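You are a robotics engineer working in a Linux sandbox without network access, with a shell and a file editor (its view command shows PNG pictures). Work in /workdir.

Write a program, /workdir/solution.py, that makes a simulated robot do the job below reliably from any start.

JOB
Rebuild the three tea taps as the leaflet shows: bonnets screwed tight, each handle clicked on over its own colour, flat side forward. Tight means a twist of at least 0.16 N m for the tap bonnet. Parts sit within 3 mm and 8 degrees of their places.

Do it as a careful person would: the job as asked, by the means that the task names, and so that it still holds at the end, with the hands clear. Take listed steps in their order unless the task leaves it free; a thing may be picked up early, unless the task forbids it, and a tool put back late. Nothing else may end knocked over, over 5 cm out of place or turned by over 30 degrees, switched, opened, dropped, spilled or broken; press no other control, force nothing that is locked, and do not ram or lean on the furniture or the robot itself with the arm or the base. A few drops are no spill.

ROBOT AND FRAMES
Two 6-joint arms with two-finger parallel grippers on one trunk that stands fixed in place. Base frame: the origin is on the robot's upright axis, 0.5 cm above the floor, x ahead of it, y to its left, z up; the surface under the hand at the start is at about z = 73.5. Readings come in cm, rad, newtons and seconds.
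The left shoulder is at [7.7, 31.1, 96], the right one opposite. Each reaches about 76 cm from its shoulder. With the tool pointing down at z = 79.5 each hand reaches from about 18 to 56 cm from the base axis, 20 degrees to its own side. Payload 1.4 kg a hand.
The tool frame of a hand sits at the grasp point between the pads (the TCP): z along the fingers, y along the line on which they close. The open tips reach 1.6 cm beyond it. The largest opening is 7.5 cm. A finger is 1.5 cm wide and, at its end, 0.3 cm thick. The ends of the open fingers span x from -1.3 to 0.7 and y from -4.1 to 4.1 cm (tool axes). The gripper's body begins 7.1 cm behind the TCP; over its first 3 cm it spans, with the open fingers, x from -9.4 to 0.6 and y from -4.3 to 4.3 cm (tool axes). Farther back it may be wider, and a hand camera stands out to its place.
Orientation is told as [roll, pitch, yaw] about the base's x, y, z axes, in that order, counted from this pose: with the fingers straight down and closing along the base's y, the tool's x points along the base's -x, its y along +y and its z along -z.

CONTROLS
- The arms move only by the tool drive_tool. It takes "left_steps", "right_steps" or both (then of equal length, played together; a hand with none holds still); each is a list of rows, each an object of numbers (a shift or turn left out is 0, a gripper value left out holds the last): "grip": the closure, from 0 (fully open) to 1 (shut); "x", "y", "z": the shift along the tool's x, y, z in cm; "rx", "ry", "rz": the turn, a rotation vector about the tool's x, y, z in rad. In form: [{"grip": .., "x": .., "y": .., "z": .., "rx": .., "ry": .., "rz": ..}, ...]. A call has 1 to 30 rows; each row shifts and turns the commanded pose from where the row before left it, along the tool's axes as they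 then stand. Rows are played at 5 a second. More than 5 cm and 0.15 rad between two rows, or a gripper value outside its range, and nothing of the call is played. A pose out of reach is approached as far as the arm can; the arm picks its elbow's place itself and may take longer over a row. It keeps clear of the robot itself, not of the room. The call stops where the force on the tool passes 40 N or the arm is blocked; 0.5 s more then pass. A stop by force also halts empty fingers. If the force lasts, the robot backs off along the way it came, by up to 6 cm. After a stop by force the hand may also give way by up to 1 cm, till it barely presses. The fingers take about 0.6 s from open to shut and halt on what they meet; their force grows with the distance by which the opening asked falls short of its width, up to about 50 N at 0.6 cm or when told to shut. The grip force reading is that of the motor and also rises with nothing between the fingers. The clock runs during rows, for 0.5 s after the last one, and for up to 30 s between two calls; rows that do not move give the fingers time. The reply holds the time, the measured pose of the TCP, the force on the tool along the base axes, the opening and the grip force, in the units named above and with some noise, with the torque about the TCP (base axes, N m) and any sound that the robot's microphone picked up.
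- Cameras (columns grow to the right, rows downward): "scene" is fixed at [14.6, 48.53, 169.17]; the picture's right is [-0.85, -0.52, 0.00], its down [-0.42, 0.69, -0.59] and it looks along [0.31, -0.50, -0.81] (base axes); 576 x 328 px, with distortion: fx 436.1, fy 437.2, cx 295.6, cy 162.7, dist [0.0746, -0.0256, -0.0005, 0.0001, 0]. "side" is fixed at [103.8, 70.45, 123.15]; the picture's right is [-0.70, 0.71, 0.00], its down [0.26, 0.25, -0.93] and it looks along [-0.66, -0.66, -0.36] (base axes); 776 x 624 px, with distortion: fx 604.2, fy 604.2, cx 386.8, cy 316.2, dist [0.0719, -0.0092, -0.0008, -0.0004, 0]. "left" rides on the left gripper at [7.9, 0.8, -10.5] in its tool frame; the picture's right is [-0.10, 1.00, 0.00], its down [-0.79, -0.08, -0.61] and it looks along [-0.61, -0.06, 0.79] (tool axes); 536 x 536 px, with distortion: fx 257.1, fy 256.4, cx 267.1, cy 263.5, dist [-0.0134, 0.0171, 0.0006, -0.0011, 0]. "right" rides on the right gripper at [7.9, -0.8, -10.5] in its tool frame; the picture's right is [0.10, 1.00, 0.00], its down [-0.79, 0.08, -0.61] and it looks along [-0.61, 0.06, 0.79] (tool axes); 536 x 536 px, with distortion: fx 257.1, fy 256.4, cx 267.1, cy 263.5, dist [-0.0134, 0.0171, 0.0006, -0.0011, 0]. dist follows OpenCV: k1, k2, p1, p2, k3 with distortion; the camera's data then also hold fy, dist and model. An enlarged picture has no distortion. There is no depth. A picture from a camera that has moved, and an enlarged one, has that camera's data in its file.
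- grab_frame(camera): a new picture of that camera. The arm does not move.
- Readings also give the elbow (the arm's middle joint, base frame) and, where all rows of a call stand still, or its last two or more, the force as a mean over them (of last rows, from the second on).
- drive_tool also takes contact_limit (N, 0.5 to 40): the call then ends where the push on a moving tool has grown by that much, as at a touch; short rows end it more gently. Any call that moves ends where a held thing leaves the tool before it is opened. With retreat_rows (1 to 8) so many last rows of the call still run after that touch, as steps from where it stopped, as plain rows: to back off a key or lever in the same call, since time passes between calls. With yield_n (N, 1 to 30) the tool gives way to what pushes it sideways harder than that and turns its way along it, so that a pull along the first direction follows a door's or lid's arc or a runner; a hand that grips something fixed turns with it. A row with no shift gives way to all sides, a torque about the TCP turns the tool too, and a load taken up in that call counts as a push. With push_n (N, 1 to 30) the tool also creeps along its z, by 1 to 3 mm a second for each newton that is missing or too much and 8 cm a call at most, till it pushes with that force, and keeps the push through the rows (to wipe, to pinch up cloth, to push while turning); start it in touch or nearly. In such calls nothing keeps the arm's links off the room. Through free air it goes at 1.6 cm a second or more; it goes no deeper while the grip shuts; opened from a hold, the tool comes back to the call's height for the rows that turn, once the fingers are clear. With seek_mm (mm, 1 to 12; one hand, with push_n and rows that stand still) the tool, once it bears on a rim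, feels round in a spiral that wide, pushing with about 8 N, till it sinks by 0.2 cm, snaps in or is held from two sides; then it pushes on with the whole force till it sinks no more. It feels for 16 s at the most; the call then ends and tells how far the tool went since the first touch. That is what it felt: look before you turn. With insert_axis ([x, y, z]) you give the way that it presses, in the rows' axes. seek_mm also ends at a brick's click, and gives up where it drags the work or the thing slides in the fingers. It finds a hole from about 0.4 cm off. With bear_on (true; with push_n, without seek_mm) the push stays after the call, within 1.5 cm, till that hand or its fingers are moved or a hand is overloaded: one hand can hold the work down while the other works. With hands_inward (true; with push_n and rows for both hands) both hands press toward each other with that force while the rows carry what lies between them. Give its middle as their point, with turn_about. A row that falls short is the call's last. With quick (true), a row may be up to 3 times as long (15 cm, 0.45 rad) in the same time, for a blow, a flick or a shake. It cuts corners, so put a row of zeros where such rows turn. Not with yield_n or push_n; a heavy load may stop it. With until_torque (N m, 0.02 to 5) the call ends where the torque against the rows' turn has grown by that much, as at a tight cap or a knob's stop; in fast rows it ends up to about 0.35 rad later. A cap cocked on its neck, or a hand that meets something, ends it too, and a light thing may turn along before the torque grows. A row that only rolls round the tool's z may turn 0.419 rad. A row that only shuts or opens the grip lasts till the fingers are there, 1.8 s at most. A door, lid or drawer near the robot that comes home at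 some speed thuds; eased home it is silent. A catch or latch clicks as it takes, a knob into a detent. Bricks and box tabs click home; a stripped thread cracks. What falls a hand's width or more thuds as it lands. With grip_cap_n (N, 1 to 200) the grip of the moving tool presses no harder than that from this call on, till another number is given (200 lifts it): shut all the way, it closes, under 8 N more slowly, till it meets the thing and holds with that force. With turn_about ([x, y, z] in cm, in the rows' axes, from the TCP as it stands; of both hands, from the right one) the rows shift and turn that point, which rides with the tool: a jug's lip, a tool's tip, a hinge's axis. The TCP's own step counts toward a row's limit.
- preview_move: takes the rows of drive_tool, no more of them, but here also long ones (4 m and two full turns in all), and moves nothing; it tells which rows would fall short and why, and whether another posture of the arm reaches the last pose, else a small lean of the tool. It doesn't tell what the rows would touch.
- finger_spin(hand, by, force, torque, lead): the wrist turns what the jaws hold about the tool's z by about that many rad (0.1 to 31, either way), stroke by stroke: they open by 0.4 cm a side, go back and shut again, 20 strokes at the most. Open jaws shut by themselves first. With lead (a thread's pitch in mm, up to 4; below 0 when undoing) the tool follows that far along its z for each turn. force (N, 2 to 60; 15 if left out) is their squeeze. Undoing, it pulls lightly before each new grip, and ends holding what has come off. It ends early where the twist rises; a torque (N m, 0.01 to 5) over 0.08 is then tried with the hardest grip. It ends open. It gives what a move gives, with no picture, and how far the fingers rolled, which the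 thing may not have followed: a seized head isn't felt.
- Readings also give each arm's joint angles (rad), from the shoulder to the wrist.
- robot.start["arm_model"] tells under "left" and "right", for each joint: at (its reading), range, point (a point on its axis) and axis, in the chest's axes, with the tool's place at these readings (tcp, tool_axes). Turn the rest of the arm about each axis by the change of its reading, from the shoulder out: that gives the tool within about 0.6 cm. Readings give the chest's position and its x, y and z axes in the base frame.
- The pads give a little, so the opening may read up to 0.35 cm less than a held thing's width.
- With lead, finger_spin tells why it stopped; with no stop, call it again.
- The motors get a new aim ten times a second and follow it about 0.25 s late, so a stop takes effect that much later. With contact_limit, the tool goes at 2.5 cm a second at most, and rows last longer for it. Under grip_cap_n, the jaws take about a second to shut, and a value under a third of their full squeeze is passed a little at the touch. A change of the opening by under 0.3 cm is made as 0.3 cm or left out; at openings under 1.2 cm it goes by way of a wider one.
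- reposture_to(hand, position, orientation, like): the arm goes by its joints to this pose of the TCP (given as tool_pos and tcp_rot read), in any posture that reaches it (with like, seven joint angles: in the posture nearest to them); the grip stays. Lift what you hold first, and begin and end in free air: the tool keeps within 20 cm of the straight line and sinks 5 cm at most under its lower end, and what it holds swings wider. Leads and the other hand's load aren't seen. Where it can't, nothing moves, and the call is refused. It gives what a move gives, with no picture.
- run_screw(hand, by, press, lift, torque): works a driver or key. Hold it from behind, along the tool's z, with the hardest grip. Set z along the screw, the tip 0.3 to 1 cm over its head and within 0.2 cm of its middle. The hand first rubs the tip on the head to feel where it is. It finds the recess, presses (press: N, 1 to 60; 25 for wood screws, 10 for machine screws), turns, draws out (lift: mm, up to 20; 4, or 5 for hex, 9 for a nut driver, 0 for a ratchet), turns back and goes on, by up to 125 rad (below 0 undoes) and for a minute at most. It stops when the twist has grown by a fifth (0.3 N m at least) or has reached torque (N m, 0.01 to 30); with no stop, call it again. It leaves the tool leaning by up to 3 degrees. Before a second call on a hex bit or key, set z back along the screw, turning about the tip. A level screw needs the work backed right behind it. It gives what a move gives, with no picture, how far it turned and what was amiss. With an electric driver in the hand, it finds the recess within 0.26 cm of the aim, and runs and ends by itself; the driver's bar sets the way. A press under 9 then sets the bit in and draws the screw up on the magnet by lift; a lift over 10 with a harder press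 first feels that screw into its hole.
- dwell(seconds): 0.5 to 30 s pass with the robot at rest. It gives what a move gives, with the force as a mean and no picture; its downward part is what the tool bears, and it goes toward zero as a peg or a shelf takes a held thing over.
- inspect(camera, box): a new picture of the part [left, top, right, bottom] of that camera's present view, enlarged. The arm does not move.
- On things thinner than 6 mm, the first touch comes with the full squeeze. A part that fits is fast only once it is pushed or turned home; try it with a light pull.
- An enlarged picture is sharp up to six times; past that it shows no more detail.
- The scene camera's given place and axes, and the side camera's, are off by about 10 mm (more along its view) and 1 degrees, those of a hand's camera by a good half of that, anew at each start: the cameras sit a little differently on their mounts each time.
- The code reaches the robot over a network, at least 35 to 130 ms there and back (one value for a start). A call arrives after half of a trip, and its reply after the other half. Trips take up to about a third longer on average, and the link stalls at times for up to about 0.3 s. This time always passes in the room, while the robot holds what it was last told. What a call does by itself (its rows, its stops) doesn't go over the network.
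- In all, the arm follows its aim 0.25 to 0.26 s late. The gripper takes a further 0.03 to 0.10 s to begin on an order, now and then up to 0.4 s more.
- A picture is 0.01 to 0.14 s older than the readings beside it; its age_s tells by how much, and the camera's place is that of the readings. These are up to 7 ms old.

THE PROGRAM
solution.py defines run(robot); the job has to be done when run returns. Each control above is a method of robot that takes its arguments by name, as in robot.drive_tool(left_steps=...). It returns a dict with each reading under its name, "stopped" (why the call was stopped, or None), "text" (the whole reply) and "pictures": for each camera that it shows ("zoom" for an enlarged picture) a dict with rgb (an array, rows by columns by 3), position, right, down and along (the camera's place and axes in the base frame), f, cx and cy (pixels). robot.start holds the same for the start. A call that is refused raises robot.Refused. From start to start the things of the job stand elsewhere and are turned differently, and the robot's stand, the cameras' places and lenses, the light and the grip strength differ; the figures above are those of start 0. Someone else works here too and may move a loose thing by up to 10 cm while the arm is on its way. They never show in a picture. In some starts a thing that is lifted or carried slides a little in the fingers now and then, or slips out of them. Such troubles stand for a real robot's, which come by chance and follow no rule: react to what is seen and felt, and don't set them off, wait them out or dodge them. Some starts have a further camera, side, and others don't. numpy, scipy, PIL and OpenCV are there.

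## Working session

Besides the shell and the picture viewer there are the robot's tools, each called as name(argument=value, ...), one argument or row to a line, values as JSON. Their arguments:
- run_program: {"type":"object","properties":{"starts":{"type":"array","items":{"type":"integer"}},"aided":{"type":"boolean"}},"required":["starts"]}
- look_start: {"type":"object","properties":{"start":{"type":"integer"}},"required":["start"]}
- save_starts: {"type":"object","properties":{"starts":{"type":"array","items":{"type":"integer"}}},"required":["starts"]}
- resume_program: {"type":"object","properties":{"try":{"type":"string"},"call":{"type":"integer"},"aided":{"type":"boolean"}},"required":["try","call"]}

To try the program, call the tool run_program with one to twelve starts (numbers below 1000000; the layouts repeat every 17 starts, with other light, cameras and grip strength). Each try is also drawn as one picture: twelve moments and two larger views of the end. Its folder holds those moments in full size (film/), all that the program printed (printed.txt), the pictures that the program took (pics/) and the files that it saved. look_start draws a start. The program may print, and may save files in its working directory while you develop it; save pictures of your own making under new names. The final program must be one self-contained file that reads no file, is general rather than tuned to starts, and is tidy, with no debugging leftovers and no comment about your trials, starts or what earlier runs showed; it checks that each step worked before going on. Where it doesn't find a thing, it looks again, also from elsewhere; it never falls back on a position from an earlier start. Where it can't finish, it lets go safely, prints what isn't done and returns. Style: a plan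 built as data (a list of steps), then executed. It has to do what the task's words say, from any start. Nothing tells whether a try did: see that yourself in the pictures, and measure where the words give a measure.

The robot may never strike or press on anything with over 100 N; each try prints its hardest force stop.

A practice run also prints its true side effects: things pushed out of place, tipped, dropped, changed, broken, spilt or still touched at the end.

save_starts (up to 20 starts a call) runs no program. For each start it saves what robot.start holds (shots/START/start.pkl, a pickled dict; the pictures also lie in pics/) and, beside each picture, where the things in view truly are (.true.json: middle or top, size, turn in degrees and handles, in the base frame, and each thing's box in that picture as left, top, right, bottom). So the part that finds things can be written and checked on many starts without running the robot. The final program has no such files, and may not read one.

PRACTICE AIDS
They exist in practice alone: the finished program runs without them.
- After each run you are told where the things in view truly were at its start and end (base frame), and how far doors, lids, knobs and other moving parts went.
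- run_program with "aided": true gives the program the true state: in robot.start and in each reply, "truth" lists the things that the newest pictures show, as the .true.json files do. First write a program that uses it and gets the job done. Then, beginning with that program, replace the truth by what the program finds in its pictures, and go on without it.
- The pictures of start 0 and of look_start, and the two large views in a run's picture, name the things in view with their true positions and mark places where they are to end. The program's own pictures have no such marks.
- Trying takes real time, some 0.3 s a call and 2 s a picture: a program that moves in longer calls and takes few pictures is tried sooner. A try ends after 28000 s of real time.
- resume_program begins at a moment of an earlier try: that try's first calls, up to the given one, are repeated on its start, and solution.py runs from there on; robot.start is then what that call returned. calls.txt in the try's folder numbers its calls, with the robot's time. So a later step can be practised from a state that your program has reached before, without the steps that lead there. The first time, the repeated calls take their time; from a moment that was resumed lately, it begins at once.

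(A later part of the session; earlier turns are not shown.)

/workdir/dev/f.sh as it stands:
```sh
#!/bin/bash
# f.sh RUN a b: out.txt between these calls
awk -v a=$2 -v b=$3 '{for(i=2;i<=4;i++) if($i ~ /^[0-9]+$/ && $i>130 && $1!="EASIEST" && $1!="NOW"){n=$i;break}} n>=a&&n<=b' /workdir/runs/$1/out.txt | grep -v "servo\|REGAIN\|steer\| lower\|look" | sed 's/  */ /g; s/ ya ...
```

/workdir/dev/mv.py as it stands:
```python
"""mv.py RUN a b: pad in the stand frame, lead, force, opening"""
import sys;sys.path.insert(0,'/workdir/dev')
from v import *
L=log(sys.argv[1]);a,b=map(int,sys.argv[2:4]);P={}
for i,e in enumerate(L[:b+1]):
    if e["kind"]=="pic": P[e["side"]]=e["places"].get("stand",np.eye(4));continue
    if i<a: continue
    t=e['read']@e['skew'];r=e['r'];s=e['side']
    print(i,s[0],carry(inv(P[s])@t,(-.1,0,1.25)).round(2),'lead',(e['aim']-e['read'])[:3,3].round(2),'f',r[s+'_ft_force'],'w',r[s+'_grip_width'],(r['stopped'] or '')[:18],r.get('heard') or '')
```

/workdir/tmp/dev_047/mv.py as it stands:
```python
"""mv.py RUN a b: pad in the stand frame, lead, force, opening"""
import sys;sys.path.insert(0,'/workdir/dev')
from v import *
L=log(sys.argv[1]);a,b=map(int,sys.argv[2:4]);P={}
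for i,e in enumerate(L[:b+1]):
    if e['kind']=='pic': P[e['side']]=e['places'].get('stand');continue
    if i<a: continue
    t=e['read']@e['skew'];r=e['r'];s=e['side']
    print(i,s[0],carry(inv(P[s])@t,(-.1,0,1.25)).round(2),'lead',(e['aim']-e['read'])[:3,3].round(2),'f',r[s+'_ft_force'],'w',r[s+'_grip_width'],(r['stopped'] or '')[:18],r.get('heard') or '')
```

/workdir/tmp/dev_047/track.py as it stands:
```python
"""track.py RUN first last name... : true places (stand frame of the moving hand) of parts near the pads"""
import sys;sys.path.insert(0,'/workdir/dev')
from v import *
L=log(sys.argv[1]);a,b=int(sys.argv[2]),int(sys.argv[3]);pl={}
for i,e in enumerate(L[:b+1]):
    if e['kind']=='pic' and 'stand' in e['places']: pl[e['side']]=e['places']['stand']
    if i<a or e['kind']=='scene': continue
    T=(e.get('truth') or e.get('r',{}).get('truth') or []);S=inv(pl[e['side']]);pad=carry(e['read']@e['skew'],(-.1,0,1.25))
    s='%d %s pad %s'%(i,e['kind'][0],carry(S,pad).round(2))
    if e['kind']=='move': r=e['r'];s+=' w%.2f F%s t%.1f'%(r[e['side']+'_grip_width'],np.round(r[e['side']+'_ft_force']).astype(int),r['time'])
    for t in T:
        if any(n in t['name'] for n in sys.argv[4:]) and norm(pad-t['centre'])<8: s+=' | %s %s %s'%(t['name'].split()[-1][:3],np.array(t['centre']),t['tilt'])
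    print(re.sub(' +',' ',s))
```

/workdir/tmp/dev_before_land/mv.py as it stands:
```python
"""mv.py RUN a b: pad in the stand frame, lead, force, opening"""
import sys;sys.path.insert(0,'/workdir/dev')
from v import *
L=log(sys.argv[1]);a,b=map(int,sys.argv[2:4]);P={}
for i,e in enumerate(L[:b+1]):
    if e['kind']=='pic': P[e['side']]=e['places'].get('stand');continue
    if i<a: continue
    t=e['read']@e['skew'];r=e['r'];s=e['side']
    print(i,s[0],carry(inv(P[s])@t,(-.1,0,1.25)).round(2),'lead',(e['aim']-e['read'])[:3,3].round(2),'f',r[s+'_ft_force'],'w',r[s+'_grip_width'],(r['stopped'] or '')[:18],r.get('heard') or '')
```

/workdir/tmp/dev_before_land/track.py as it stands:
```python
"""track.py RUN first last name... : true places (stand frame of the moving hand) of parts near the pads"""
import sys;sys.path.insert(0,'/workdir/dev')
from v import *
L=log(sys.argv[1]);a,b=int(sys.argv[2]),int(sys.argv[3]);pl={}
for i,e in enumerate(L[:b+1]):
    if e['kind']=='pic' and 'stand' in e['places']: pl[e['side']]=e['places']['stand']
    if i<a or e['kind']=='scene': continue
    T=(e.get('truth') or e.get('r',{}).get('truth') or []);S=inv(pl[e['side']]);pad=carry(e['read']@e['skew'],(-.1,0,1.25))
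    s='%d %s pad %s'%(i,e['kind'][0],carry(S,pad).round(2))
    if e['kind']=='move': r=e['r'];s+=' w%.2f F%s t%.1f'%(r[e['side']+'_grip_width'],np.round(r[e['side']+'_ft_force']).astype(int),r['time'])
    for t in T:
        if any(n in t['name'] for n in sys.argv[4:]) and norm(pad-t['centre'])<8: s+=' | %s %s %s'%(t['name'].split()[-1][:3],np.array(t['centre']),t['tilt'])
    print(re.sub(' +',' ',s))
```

```bash
cd /workdir && python3 dev/track.py 055_start418 603 611 spring stem 2>&1 | cut -c1-200 | tail -12; python3 dev/mv.py 055_start418 598 611 | cut -c1-110; bash dev/f.sh 055_start418 615 905 | grep -v "SCAN\|STEP\|left . -177" | cut -c1-160
```

```text
603 m pad [ 0.29 -0.22 11.75] w1.45 F[ 2 -3 0] t652.8 | spr [51. -3.8 84.7] 1 | ste [51. -3.7 84.4] 1
604 m pad [ 0.26 -0.18 11.6 ] w1.45 F[ 3 -2 0] t653.6 | spr [51. -3.8 84.5] 1 | ste [51. -3.7 84.4] 0
605 m pad [ 0.29 -0.2 11.49] w1.45 F[ 2 -2 0] t654.5 | spr [51. -3.8 84.5] 1 | ste [51. -3.7 84.4] 0
606 m pad [ 0.28 -0.19 11.34] w1.45 F[ 1 -1 1] t655.3 | spr [51. -3.8 84.3] 1 | ste [51. -3.7 84.4] 0
607 m pad [ 0.29 -0.2 11.24] w1.45 F[ 1 -2 1] t656.2 | spr [51. -3.8 84.3] 1 | ste [51. -3.7 84.4] 0
608 p pad [ 0.18 -0.18 11.02] | spr [51. -3.8 84.3] 1 | ste [51. -3.7 84.4] 0
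609 p pad [ 0.18 -0.18 11.02] | spr [51. -3.8 84.3] 1 | ste [51. -3.7 84.4] 0
610 m pad [ 0.17 -0.17 10.87] w2.94 F[ 2 -1 -1] t658.3
611 m pad [ 0.07 -0.11 14.17] w2.94 F[0 0 0] t660.2
598 l [ 0.15 -0.12 11.97] lead [ 0.16 -0.04  0.73] f [0.4, 0.6, 0.4] w 1.45  
599 l [ 0.3  -0.23 12.05] lead [0.1  0.05 0.41] f [1.1, -0.5, 0.5] w 1.45  
600 l [ 0.19 -0.16 11.71] lead [0.19 0.04 0.49] f [1.5, -0.7, 0.2] w 1.45  
601 l [ 0.21 -0.17 11.7 ] lead [0.24 0.05 0.41] f [2.0, -0.6, 0.3] w 1.45  
602 l [ 0.25 -0.2  11.73] lead [0.24 0.09 0.29] f [0.8, -0.3, 0.2] w 1.45  
603 l [ 0.29 -0.22 11.75] lead [0.21 0.16 0.15] f [1.7, -2.6, 0.1] w 1.45  
604 l [ 0.26 -0.18 11.6 ] lead [0.23 0.17 0.16] f [2.9, -2.0, 0.1] w 1.45  
605 l [ 0.29 -0.2  11.49] lead [0.21 0.21 0.13] f [1.6, -1.6, 0.4] w 1.45  
606 l [ 0.28 -0.19 11.34] lead [0.21 0.23 0.12] f [1.2, -1.1, 1.0] w 1.45  
607 l [ 0.29 -0.2  11.24] lead [0.19 0.27 0.11] f [1.3, -1.6, 0.7] w 1.45  
610 l [ 0.17 -0.17 10.87] lead [0.21 0.26 0.26] f [1.6, -0.6, -0.6] w 2.94  thud
611 l [ 0.07 -0.11 14.17] lead [ 0.26 -0.13  1.34] f [0.2, -0.1, -0.5] w 2.94  thud
 SEARCH stem [-0.02 0.04 9.08]
 626 stem stand 0.51 79 moved [-1.38 -0.11 -0.08] [-13.75 -39.4 37.11] alt 37 TRUE [50.5, -13.1, 84.4] tilt 0 d [-0.9 8.6 -0. ]
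 635 stem stand 0.75 114 moved [ 0.19 0.02 -0.11] [-0.17 6.06 0.47] alt 0 TRUE [39.2, -0.2, 74.5] tilt 99 d [ 0.2 -0.6 0.1]
 EASIEST right 4 113 0 4.44
 641 stem stand 0.71 270 moved [-0.1 0.05 0.08] [-0.01 -0.03 -0.08] alt 0 TRUE [39.2, -0.2, 74.5] tilt 99 d [ 0. -0.2 -0. ]
 closed 652 0.65 [ 0.15 -0.06 0.23]
 654 stem right 0.62 266 moved [0.01 0.04 0.04] [-0.09 -0.02 -0.69] alt 0 TRUE [39.1, -0.4, 77.1] tilt 99 d [ 0.1 -0.1 -0. ]
 LAY 1.38 99 0
 668 stem peg board 0.14 256 moved [0.01 0.56 0.08] [-0.19 -0.22 -1.25] alt 0 TRUE [32.3, -14.9, 74.5] tilt 99 d [-0.1 -0.4 -0.1]
TROUBLE 668 the stem did not stay where it was laid
 SEARCH stem [-19.19 -13.26 0.81]
 678 stem stand 0.50 79 moved [-1.38 -0.07 -0.07] [ 1.44 -41.03 -6.14] alt 37 TRUE [50.5, -13.1, 84.4] tilt 0 d [-0.9 8.6 -0. ]
 683 stem peg board 0.70 112 moved [ 0.15 -0.03 -0.02] [1.54 6.15 0.78] alt 4 TRUE [32.3, -14.9, 74.5] tilt 99 d [ 0.1 -0.4 -0.1]
 EASIEST right 4 73 10 4.02
 EASIEST right 4 98 0 3.77
 689 stem peg board 0.68 242 moved [ 0.01 -0.02 0.02] [-0.01 -0.03 -0. ] alt 0 TRUE [32.3, -14.9, 74.5] tilt 99 d [ 0. -0.1 -0. ]
 closed 693 0.67 [-0.03 0.05 0.09]
 695 stem right 0.56 206 moved [-0. 0.04 0. ] [-0.08 0.15 -0.79] alt 0 TRUE [32.3, -14.8, 77.4] tilt 99 d [ 0. -0.1 0. ]
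 LAY 1.29 99 0
 710 stem peg board 0.73 232 moved [-0.02 0.01 0.04] [ 0.02 -0.51 0.14] alt 0 TRUE [32.1, -16.0, 74.5] tilt 99 d [-0.2 -0. 0.1]
 EASIEST right 4 73 0 1.04
 !! 714 823.40 stopped in row 2 (right hand): the arm was blocked; the commanded pose is now the measured one None
 !! 715 824.60 stopped in row 1 (right hand): the arm was blocked; the commanded pose is now the measured one None
 738 stem peg board 0.63 206 moved [ 0.15 -0.05 -0.3 ] [-0. -2.36 -0.04] alt 0 TRUE [32.1, -16.0, 74.5] tilt 99 d [-0.3 0. 0.1]
 !! 740 845.30 stopped in row 5 (right hand): the arm was blocked; the commanded pose is now the measured one None
 !! 741 846.70 stopped in row 4 (right hand): the arm was blocked; the commanded pose is now the measured one None
 !! 742 848.20 stopped in row 3 (right hand): the arm was blocked; the commanded pose is now the measured one None
 closed 749 0.00 [1.72 0.71 2.08]
TROUBLE 750 the fingers missed the stem
 EASIEST right 4 73 0 1.25
 !! 760 870.90 stopped in row 3 (right hand): the arm was blocked; the commanded pose is now the measured one None
 784 stem peg board 0.60 206 moved [-0.01 -0.01 -0.05] [ 0.02 -0.33 0.15] alt 0 TRUE [32.1, -16.0, 74.5] tilt 99 d [-0.2 -0. 0. ]
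 !! 786 893.30 stopped in row 4 (right hand): the arm was blocked; the commanded pose is now the measured one None
 !! 787 894.60 stopped in row 3 (right hand): the arm was blocked; the commanded pose is now the measured one None
 !! 788 895.90 stopped in row 3 (right hand): the arm was blocked; the commanded pose is now the measured one None
 !! 789 897.30 stopped in row 3 (right hand): the arm was blocked (forearm on something outside); the commanded pose is now the measured one None
 !! 790 899.40 stopped in row 3 (right hand): the arm was blocked; the commanded pose is now the measured one None
 !! 791 900.40 stopped in row 2 (right hand): the arm was blocked; the commanded pose is now the measured one None
 !! 792 901.70 stopped in row 3 (right hand): the arm was blocked (forearm on something outside); the commanded pose is now the measured one None
 closed 795 0.00 [1.75 0.6 2.08]
TROUBLE 796 the fingers missed the stem
 EASIEST right 4 73 0 1.40
 !! 806 918.40 stopped in row 3 (right hand): the arm was blocked (forearm on something outside); the commanded pose is now the measured one None
 !! 807 919.70 stopped in row 2 (right hand): the arm was blocked; the commanded pose is now the measured one None
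 !! 808 920.90 stopped in row 1 (right hand): the arm was blocked; the commanded pose is now the measured one None
 !! 809 922.10 stopped in row 1 (right hand): the arm was blocked; the commanded pose is now the measured one None
 !! 810 923.50 stopped in row 1 (right hand): the arm was blocked; the commanded pose is now the measured one None
 830 stem peg board 0.72 214 moved [-0.03 0.01 0.31] [-0.04 2.64 -0.29] alt 0 TRUE [32.1, -16.0, 74.5] tilt 99 d [-0.3 -0. 0.3]
 !! 831 940.10 stopped in row 1 (right hand): the arm was blocked; the commanded pose is now the measured one None
 !! 839 948.40 stopped in row 2 (right hand): the arm was blocked (forearm on something outside); the commanded pose is now the measured one None
 closed 847 0.00 [2.16 0.61 2.15]
TROUBLE 848 the fingers missed the stem
 EASIEST right 4 73 0 1.08
 !! 858 972.40 stopped in row 3 (right hand): the arm was blocked (forearm on something outside); the commanded pose is now the measured one None
 882 stem peg board 0.65 206 moved [ 0.03 -0. -0.24] [ 0.02 -2.14 0.12] alt 0 TRUE [32.1, -16.0, 74.5] tilt 99 d [-0.3 -0. 0.1]
 !! 884 993.20 stopped in row 4 (right hand): the arm was blocked; the commanded pose is now the measured one None
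 !! 885 994.40 stopped in row 3 (right hand): the arm was blocked (forearm on something outside); the commanded pose is now the measured one None
 !! 886 995.60 stopped in row 3 (right hand): the arm was blocked; the commanded pose is now the measured one None
 !! 887 997.00 stopped in row 4 (right hand): the arm was blocked; the commanded pose is now the measured one None
 !! 888 998.20 stopped in row 3 (right hand): the arm was blocked (forearm on something outside); the commanded pose is now the measured one None
 !! 892 1003.50 stopped in row 1 (right hand): the arm was blocked (forearm on something outside); the commanded pose is now the measured one None
 closed 893 0.02 [1.84 0.53 2.24]
TROUBLE 894 the fingers missed the stem
 EASIEST right 4 73 0 1.23
 !! 902 1016.60 stopped in row 3 (right hand): the arm was blocked; the commanded pose is now the measured one None
TROUBLE 902 the arm was stopped on its way
 EASIEST right 4 73 0 1.23
```

```bash
cd /workdir; cat dev/m7_work.py
```

```text
from m6_hand import *  #dev

# ---------------------------------------------------------------- handling parts

TILTS = np.arange(-177, 180, 5) * DEG
SPINS = np.arange(-180, 180, 10) * DEG
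FEELING = ((0, 0), (0, 0), (-0.13, 0), (0.13, 0), (0, 0.13), (0, -0.13), (-0.27, 0), (0.27, 0))
RUN_UP = 1.4
STROKE = 90 * DEG
TIGHT_READING = 0.34
HARDEST_PUSH = 30


@functools.cache
def grips_on(kind):
    """Poses of the tool in a part's frame, in a table. Its rows: by the part's sides at each tilt, then by its
    ends. Its columns: turned about the part's axis."""
    holds = [(kind.hold if abs(tilt) < 135 * DEG else kind.size[2] / 2, tool_rotation(0, tilt)) for tilt in TILTS]
    holds += [(min(kind.size[2] / 2, 0.7 * kind.hold), turn((side * np.pi / 2, 0, 0))) for side in (1, -1)]
    return np.array([[flat_pose(0, 0, z, spin) @ pose(-rotation @ PAD, rotation) for spin in SPINS]
                     for z, rotation in holds])


def in_tap(tap, z, yaw=0.0):
    return flat_pose(0, TAPS[tap], z, yaw)


def cheapest(costs):
    return np.unravel_index(costs.argmin(), costs.shape)


class Hand(SeeingArm):
    """Takes, fits, screws and presses parts."""

    def take(self, reply):
        super().take(reply)
        for sound in re.findall("snap|pop", str(reply.get("heard"))) if self.held else ():
            self.held.fast = sound == "snap" and self.held.name == "handle"

    def play(self, aims, opening=None, **options):
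        """Also notices a slip. That stops a move, so without a stop the part has fallen where the move began."""
        last = self.tool
        super().play(aims, opening, **options)
        if self.held and opening is None:
            if self.stopped:
                last = self.tool
                self.take(self.robot.dwell(seconds=1))
            if self.opening < 0.7 * self.held.width(inv(self.held.at)) - 0.15:
                self.held.at = inv(self.tool) @ last @ self.held.at
                self.lose(self.held, "slipped out of the fingers")

    def mark_lost(self, part):
        """Notes that a part is lost, and where in the stand's frame it was last."""
        part.on, part.at, part.tap = None, inv(self.places["stand"]) @ self.where(part), None
        part.trail.append(carry(part.at, part.middle))

    def lose(self, part, how):
        self.mark_lost(part)
        raise Trouble(f"the {part.name} {how}")

    def grip_costs(self, part, spin=0.0):
        """How awkward each grip is on a part, once turned by spin. A handle is taken by its flats, edges or ends."""
        grips, at = grips_on(part.kind), self.where(part) @ flat_pose(0, 0, 0, spin)
        usable = abs(grips[..., :3, 1]).max(-1) > (0.999 if part.name == "handle" else 0)
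        costs = np.full(usable.shape, np.inf)
        costs[usable] = self.costs(part, at, grips[usable], least_gap=-0.35)
        return costs

    def rise_under(self, part, tap):
        """How far a stem's seat is raised by a plug that stands proud in the tap."""
        plugs = [other for other in self.parts if (part.name, other.name, other.tap) == ("stem", "plug", tap)]
        return sum(plug.rise for plug in plugs if plug.proud)

    def tap_costs(self, part, tap, grips, yaws=SPINS):
        """A table, by grip and the part's yaw, of how awkward it is to put a part in a tap."""
        height = part.kind.lowest + self.rise_under(part, tap) + 0.15 * (part is self.held)
        seats = self.places["stand"] @ [in_tap(tap, height, yaw) for yaw in yaws]
        askew = 0.5 * wrap(np.array(yaws), np.pi) ** 2 if part.name == "handle" else 0
        straight = part.kind.clear + 0.9 - part.kind.lowest
        overhand = 1.5 * grips[..., None, 2, 0].clip(0)
        return self.costs(part, seats, grips[..., None, :, :], straight=straight) + askew + overhand

    def must_see(self, name):
        """Looks at the stand or a board; if need be from farther back, and then returns."""
        if not self.look(name):
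            here = inv(self.places[name]) @ self.tool
            x, y, z = self.tool[:3, 3]
            self.travel(pose((max(x - 9, 32), y, z + 4), tool_rotation(wrap(yaw_of(self.tool)) / 2, 15 * DEG)))
            if not (self.look(name) or self.find(name, self.picture())):
                raise Trouble(f"the {name} is not in sight")
            self.travel(self.places[name] @ here)

    def servo(self, name, goal, point=PAD, within=0.1):
        """Takes the tool to a pose given in the frame of the stand or a board, and checks by looking."""
        for _ in range(3):
            self.settle(self.places[name] @ goal, point, within)
            self.look(name)
            say('   servo miss', carry(self.places[name] @ goal, point) - carry(self.tool, point))  #dev
            if self.misses(self.places[name] @ goal, point) < 1.4 * within:
                break

    def lower(self, goal, force):
        """Sinks to goal in short steps. Where it sticks, it aims lower, and only then pushes ever harder, up to
        force (N): in free air a push would throw the tool aside. It stops where it skids. Gives the last push."""
        lead = push = 0
        for _ in range(50):
            left = (self.tool - goal)[2, 3]
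            if left < 0.08 or push > force:
                break
            self.follow([raised(goal, max(left - 0.3, 0) - lead)], push=push)
            say('      lower', len(LOG) - 1, push, carry(self.tool, PAD) - carry(goal, PAD), self.force, self.opening, lead)  #dev
            if left - (self.tool - goal)[2, 3] > 0.1:
                lead, push = 0, max(push - 1, 0)
            elif norm((carry(self.tool, PAD) - carry(goal, PAD))[:2]) > 0.5:
                break
            elif push or lead > 0.3:
                lead, push = 0, push + 2
            else:
                lead += 0.2
        return push

    def bear(self, goal, push):
        """Pushes down with this force, at the height where the tool is, over goal."""
        self.follow([raised(goal, (self.tool - goal)[2, 3])], push=push)
        say('      push', len(LOG) - 1, push, carry(self.tool, PAD) - carry(goal, PAD), self.force, self.opening)  #dev

    def see_resting(self, part):
        """Measures a part that lies loose, or in its tap, where it may have sunk or tipped."""
        if not part.tap:
            doubt = ((0.5, 0.5, 0.3), 0.08) if part.stray else ((0.15, 0.15, 0.03), (0.005, 0.005, 0.05))
            nearby = [pose(turn(UP * way)[0]) @ part.at for way in SPINS[::6]]
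            level = pose(part.middle, part.at[:3, :3].T)
            return self.examine(part, spread(*doubt, level), nearby * part.stray, part.twins)
        kind = part.kind
        sunk = [in_tap(part.tap, z, yaw_of(part.at)) for z in np.arange(kind.seat, kind.entered + 0.5, 0.55)]
        tipped = [in_tap(part.tap, min(kind.entered, 9.3) + lean / 2) @ pose(rotation=turn(lean * turn(UP * way)[0]))
                  for lean, step in ((0.2, 4), (0.45, 3), (0.7, 2), (0.95, 2)) for way in SPINS[::step]
                  if part.name not in ("handle", "spring")]
        return self.examine(part, spread((0.05, 0.05, 0.3), (0.03, 0.03, 0.15)), sunk + tipped)

    def see_tap(self, tap):
        """Measures the parts that show in a tap, from the top down. Past a held part only the first shows."""
        inside = [part for part in reversed(self.parts) if part.tap == tap]
        self.must_see("stand")
        for part in inside:
            if part.fast and part.name != "handle":
                break
            if self.see_resting(part) < 0:
                self.mark_lost(part)
            if part.tap: say('   NOW', part.at[:3, 3] - (0, TAPS[tap], 0), int(lean_of(part.at) / DEG), int(yaw_of(part.at) / DEG))  #dev
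            if part.tap and (part.name != "spring" or self.held):
                break
        if not all(part.tap for part in inside):
            raise Trouble(f"a part did not stay in the {tap} tap")

    def see_held(self):
        """Measures the held part, which may have swung or slid between the pads, and tells whether it is there.
        Round a stem, a spring's coils and gaps look alike, so it is not believed to have slid down."""
        part, before = self.held, self.held.at
        threaded = part.name == "spring" and (self.where(part) - self.places["stand"])[2, 3] < part.kind.clear - 1
        doubt = spread(0.05, (0.015, 0.06, 0.015), inv(part.at) @ pose(PAD)) * (1 + 8 * part.stray)
        others = [about(PAD, turn((0, swing, 0))) @ part.at for swing in (-0.44, -0.22, 0.22, 0.44)]
        others.append(inv(self.tool) @ raised(self.where(part), -0.7))
        margin = self.examine(part, doubt + spread((0, 0, 0.2), 0), others, [] if threaded else part.twins)
        if threaded:
            part.at = part.at @ pose(UP * max((inv(part.at) @ before)[2, 3], 0))
        return margin > -0.2 * part.kind.support

    def check_grip(self, tap, yaw):
        """Measures the held part and checks that the fingers can still bring it into the tap at this yaw."""
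        if not self.see_held() or np.isinf(self.tap_costs(self.held, tap, inv(self.held.at), [yaw])).all():
            raise Trouble(f"the {self.held.name} has moved in the fingers")

    def come_over(self, part, grip):
        """Brings the open fingers to just above a part and measures where it is."""
        top = corners_of(placed(part.shape, part.at))[:, 2].max() - carry(part.at @ grip, PAD)[2] + 0.8
        for _ in range(2):
            self.travel(raised(self.where(part) @ grip, top + 3), part.gape(grip))
            (self.look if part.stray else self.must_see)(part.on)
            if self.misses(raised(self.where(part) @ grip, top + 3), PAD) < 2.5:
                break
        self.servo(part.on, raised(part.at @ grip, top + 0.7), within=0.2)
        if self.see_resting(part) < 0:
            self.lose(part, "is not where it was")
        if self.misses(raised(self.where(part) @ grip, top + 0.7), PAD) > 1.4:
            raise Trouble(f"the {part.name} needs another grip")

    def close_on(self, part, grip):
        """Brings the fingers down round a part and shuts them. A spring in their way is slid back along its stem."""
        self.settle(raised(self.where(part) @ grip, (self.tool - self.where(part) @ grip)[2, 3]), PAD, 0.35)
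        self.go(raised(self.where(part) @ grip, 0.1), step=0.6, learn=0.3)
        if part.stray:
            self.settle(self.where(part) @ grip, PAD, 0.14)
        else:
            self.servo(part.on, part.at @ grip)
        self.relax()
        self.grip(0, part.kind.squeeze)
        say('   closed', len(LOG) - 1, self.opening, carry(self.tool, PAD) - carry(self.where(part) @ grip, PAD))  #dev
        if abs(self.opening - part.width(grip)) > 0.45:
            if part.sprung and self.opening > part.width(grip):
                self.go(pose(-1.6 * self.where(part)[:3, 2]) @ self.tool, step=0.3)
                part.at = part.at @ pose(-0.8 * UP * part.stray)
            self.grip(part.gape(grip))
            raise Trouble(f"the fingers missed the {part.name}")

    def take_hold(self, part, grip):
        """Grips a part. One that is deep in a tap is taken higher up, so that the fingers shut above the neck."""
        if part.tap:
            tips = corners_of(placed(hand_shape(0), part.at @ grip))[:, 2].min()
            grip = inv(part.at) @ raised(part.at @ grip, max(NECK_TOP + 0.35 - tips, 0))
            say('   TIPS', tips)  #dev
        self.come_over(part, grip)
        self.close_on(part, grip)
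        part.on, part.at = self.side, inv(self.tool) @ self.where(part)
        part.at[1, 3] -= carry(part.at @ grip, PAD)[1]

    def pick(self, part, grip):
        """Lifts a part slowly till it is clear, and with it what sits on it in its tap."""
        height = max(3, part.kind.clear + 1.3 - part.at[2, 3]) if part.tap else 3
        self.take_hold(part, grip)
        for other in self.parts[self.parts.index(part) + 1:]:
            if part.tap and other.tap == part.tap:
                self.mark_lost(other)
        part.tap, part.fast, part.trail = None, False, []
        self.go(raised(self.tool, height), step=0.5)

    def let_go(self, ground, tap=None):
        """Opens the fingers and lifts them clear of the part."""
        part = self.held
        at = inv(self.places[ground]) @ self.where(part)
        self.grip(part.gape(inv(part.at)))
        part.on, part.at, part.tap, part.stray = ground, at, tap, not tap
        self.go(raised(self.tool, 3.5), step=0.7, learn=0.3)

    def leave_in(self, tap):
        self.look("stand")
        self.let_go("stand", tap)
        self.see_tap(tap)

    def insert(self, tap):
        """Lowers the held part lightly into a tap or over its stem, feeling round if it does not go.
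        Gives the pose in the stand's frame at which it would be seated."""
        part, kind, rise = self.held, self.held.kind, self.rise_under(self.held, tap)
        spin = self.tap_costs(part, tap, inv(part.at)).argmin()

        def goal(z):
            return in_tap(tap, z + rise, SPINS[spin]) @ inv(part.at)

        self.travel(self.places["stand"] @ goal(kind.clear + 3))
        for tries, (ahead, aside) in enumerate(FEELING):
            if part.name == "stem" and tries < 3:
                self.must_see("stand")
            else:
                self.see_tap(tap)
            if self.adrift or not all(other.sits for other in self.parts if other.tap == tap):
                break
            self.check_grip(tap, SPINS[spin])
            nudge = pose(turn(UP * yaw_of(goal(0))) @ (ahead, aside, 0))
            self.servo("stand", nudge @ goal(kind.clear + RUN_UP), part.at[:3, 3], 0.15)
            self.go(self.places["stand"] @ nudge @ goal(kind.clear + RUN_UP - 0.5), step=0.3)
            self.look("stand")
            self.check_grip(tap, SPINS[spin])
            stand = self.places["stand"] @ nudge
            self.steer(stand @ goal(kind.entered - 0.15), part.at[:3, 3])
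            if kind.push:
                self.lower(stand @ goal(kind.entered - 0.4), kind.push)
            say('   LOWERED', ahead, aside, (self.tool - stand @ goal(0))[2, 3] + rise)  #dev
            self.see_held()
            at = inv(stand) @ self.where(part)
            if part.would_sit(tap, raised(at, -rise)):
                return pose(nudge[:3, 3] / 2) @ in_tap(tap, kind.seat, SPINS[spin])
            self.go(raised(self.tool, kind.clear + rise + 3 - at[2, 3]), step=0.5)
        raise Trouble(f"the {part.name} does not go into the {tap} tap")

    def sway(self, stem):
        """How far (cm) the tip of a stem is pushed off the axis of its tap."""
        upright, tip = self.places["stand"] @ in_tap(stem.tap, stem.kind.seat), 4 * UP
        view = self.picture(carry(upright, [tip, -tip / 3]))
        neck = placed(tap_shape(stem.tap), pose(-UP * stem.kind.seat))
        upright = locate(neck, upright, spread(0.08, 0.003), self.sight(view, "stand"), 6).pose
        seen = locate(stem.shape, upright, spread(0.02, 0.04), self.sight(view, stem), 12).pose
        note_fit(self.parts.index(stem), Fit(seen, 1, 0))  #dev
        shift, ray = carry(seen, tip) - carry(upright, tip), unit(carry(seen, tip) - self.camera[:3, 3])
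        unseen = np.clip(1 + ray[2] / 0.4, 0, 0.8)
        say('      SWAY', len(LOG) - 1, shift @ turn(UP * yaw_of(self.tool)), unseen, true_near(stem, seen))  #dev
        return (shift - unseen * (shift @ ray) * ray) * (1, 1, 0)

    def ease_down(self, seat, stem):
        """Sets the held spring lightly and square on the stem's flange, clear of its shaft. If the spring drops or
        the stem rocks when the fingers open, both may jump out of the tap."""
        def goal(height):
            return self.places["stand"] @ raised(seat, height) @ inv(spring.at)

        def miss():
            return carry(self.where(spring), spring.middle) - carry(self.places["stand"] @ seat, spring.middle)

        spring = self.held
        for slack in np.linspace(1, 2.2, 12):
            self.look("stand")
            for height in (0.3, 0.15, 0.02, -0.08):
                if self.steer(goal(height), carry(spring.at, spring.middle), touch=1.5):
                    break
            square = norm(miss()[:2]) < 0.075 * slack and lean_of(self.where(spring)) < 0.8 * slack * DEG
            say('      ease', height, miss(), lean_of(self.where(spring)) / DEG, self.force[2])  #dev
            if square and miss()[2] < 0.05 * slack:
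                sway = self.sway(stem)
                if norm(sway) < 0.1 * slack:
                    return
                seat = pose(-0.3 * sway @ self.places["stand"][:3, :3]) @ seat
            self.go(goal(1.6), step=0.3, learn=0.25)
            self.check_grip(stem.tap, yaw_of(seat))
            self.go(goal(1.1), step=0.3, learn=0.25)
        raise Trouble("the spring does not settle on its stem")

    def press_home(self, plug):
        """Pushes a plug down with the held stem, at last somewhat harder than that took, and notes how far it went."""
        seat = self.insert(plug.tap)
        goal = self.places["stand"] @ seat @ inv(self.held.at)
        push = self.lower(goal, HARDEST_PUSH)
        for more in (4, 7, 9):
            self.bear(goal, min(push + more, HARDEST_PUSH))
        self.bear(goal, 3)
        self.look("stand")
        lowest = inv(self.places["stand"]) @ self.tool
        self.go(raised(self.tool, 5), step=0.5)
        self.see_held()
        plug.at = in_tap(plug.tap, (lowest @ self.held.at)[2, 3] - plug.kind.size[2])
        say('   PRESSED', plug.at[2, 3])  #dev

    def screw_stroke(self, part, readings):
        """Turns the gripped bonnet clockwise, in short steps once the torque rises. Adds to the readings of the
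        torque (N m) about its axis and tells whether it has come tight."""
        axis, first, turned = carry(self.places["stand"], (0, TAPS[part.tap], 0)), self.tool, 0.0
        while turned < STROKE - 0.01:
            step = (5 if max(readings[-3:]) > 0.15 else 15) * DEG
            angles = turned + np.linspace(0, min(step, STROKE - turned), 4)[1:]
            start, turned = raised(first, (self.tool - first)[2, 3]), angles[-1]
            poses = [about(axis, turn(-UP * angle)) @ start for angle in angles]
            self.follow(poses, push=3)
            readings.append((self.torque + np.cross(self.tool[:3, 3] - axis, self.force) / 100)[2])
            say('      tw', len(LOG) - 1, turned / DEG, 'lag', wrap(yaw_of(self.tool) - yaw_of(poses[-1])) / DEG, 'tz', readings[-1], carry(self.tool, PAD) - carry(poses[-1], PAD), self.force, self.opening)  #dev
            if readings[-2] > TIGHT_READING - 0.1 and readings[-1] > TIGHT_READING:
                return True
            if self.stopped or self.misses(poses[-1], PAD) > 0.7:
                break
        return False

    def screw(self, part, grip):
        """Screws a bonnet down, stroke by stroke. Tells whether it has come tight."""
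        readings = [0.0]
        self.come_over(part, grip)
        for _ in range(14):
            part.at = in_tap(part.tap, part.at[2, 3])
            say('   STROKE', part.at[2, 3])  #dev
            self.close_on(part, grip)
            first = self.tool
            tight = self.screw_stroke(part, readings)
            self.relax()
            self.grip(part.gape(grip) + 0.4)
            if tight or self.adrift:
                break
            back = np.linspace(wrap(yaw_of(self.tool) - yaw_of(first)), 0, 14)
            self.follow([self.where(part) @ flat_pose(0, 0, 0.2, angle) @ grip for angle in back])
            self.examine(part, spread((0.05, 0.05, 0.3), 0.03))
        self.go(raised(self.tool, 3.5), step=0.7)
        return tight

    def click_on(self, part, grip):
        """Turns a handle on its stem till its flat side is forward, and presses till it clicks."""
        self.take_hold(part, grip)
        for _ in range(4):
            self.look("stand")
            at = inv(self.places["stand"]) @ self.where(part)
            askew = wrap(yaw_of(at), np.pi)
            goal = self.places["stand"] @ in_tap(part.tap, at[2, 3], yaw_of(at) - askew) @ inv(part.at)
            say('   askew', askew / DEG, lean_of(at) / DEG, at[:3, 3])  #dev
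            if abs(askew) < 2 * DEG and lean_of(at) < 2 * DEG:
                break
            left = np.linspace(askew, 0, 2 + int(abs(askew) / (4 * DEG)))[1:]
            self.follow([about((goal @ part.at)[:3, 3], turn(UP * angle)) @ goal for angle in left], push=1)
        for push in range(6, HARDEST_PUSH + 1, 2):
            if part.fast or (goal - self.tool)[2, 3] > 0.9:
                break
            self.bear(goal, push)
        self.bear(goal, 3)
        self.relax()
        self.let_go("stand", part.tap)
        part.at = in_tap(part.tap, part.kind.seat, yaw_of(part.at))
        self.see_tap(part.tap)

    def back_off(self):
        """Frees the hand after a step that did not work."""
        self.relax()
        if not self.held:
            self.grip(min(self.opening + 1, FULL_OPENING))
        self.go(raised(self.tool, np.clip(TABLE_HEIGHT + 24 - self.tool[2, 3], 0, 5)), step=0.7)

    def park(self):
        if self.tool[0, 3] > 28 or self.tool[1, 3] * self.outward < 35 or self.tool[2, 3] < 94:
            self.stand_at(26, 38, 97, 0, 10)
```

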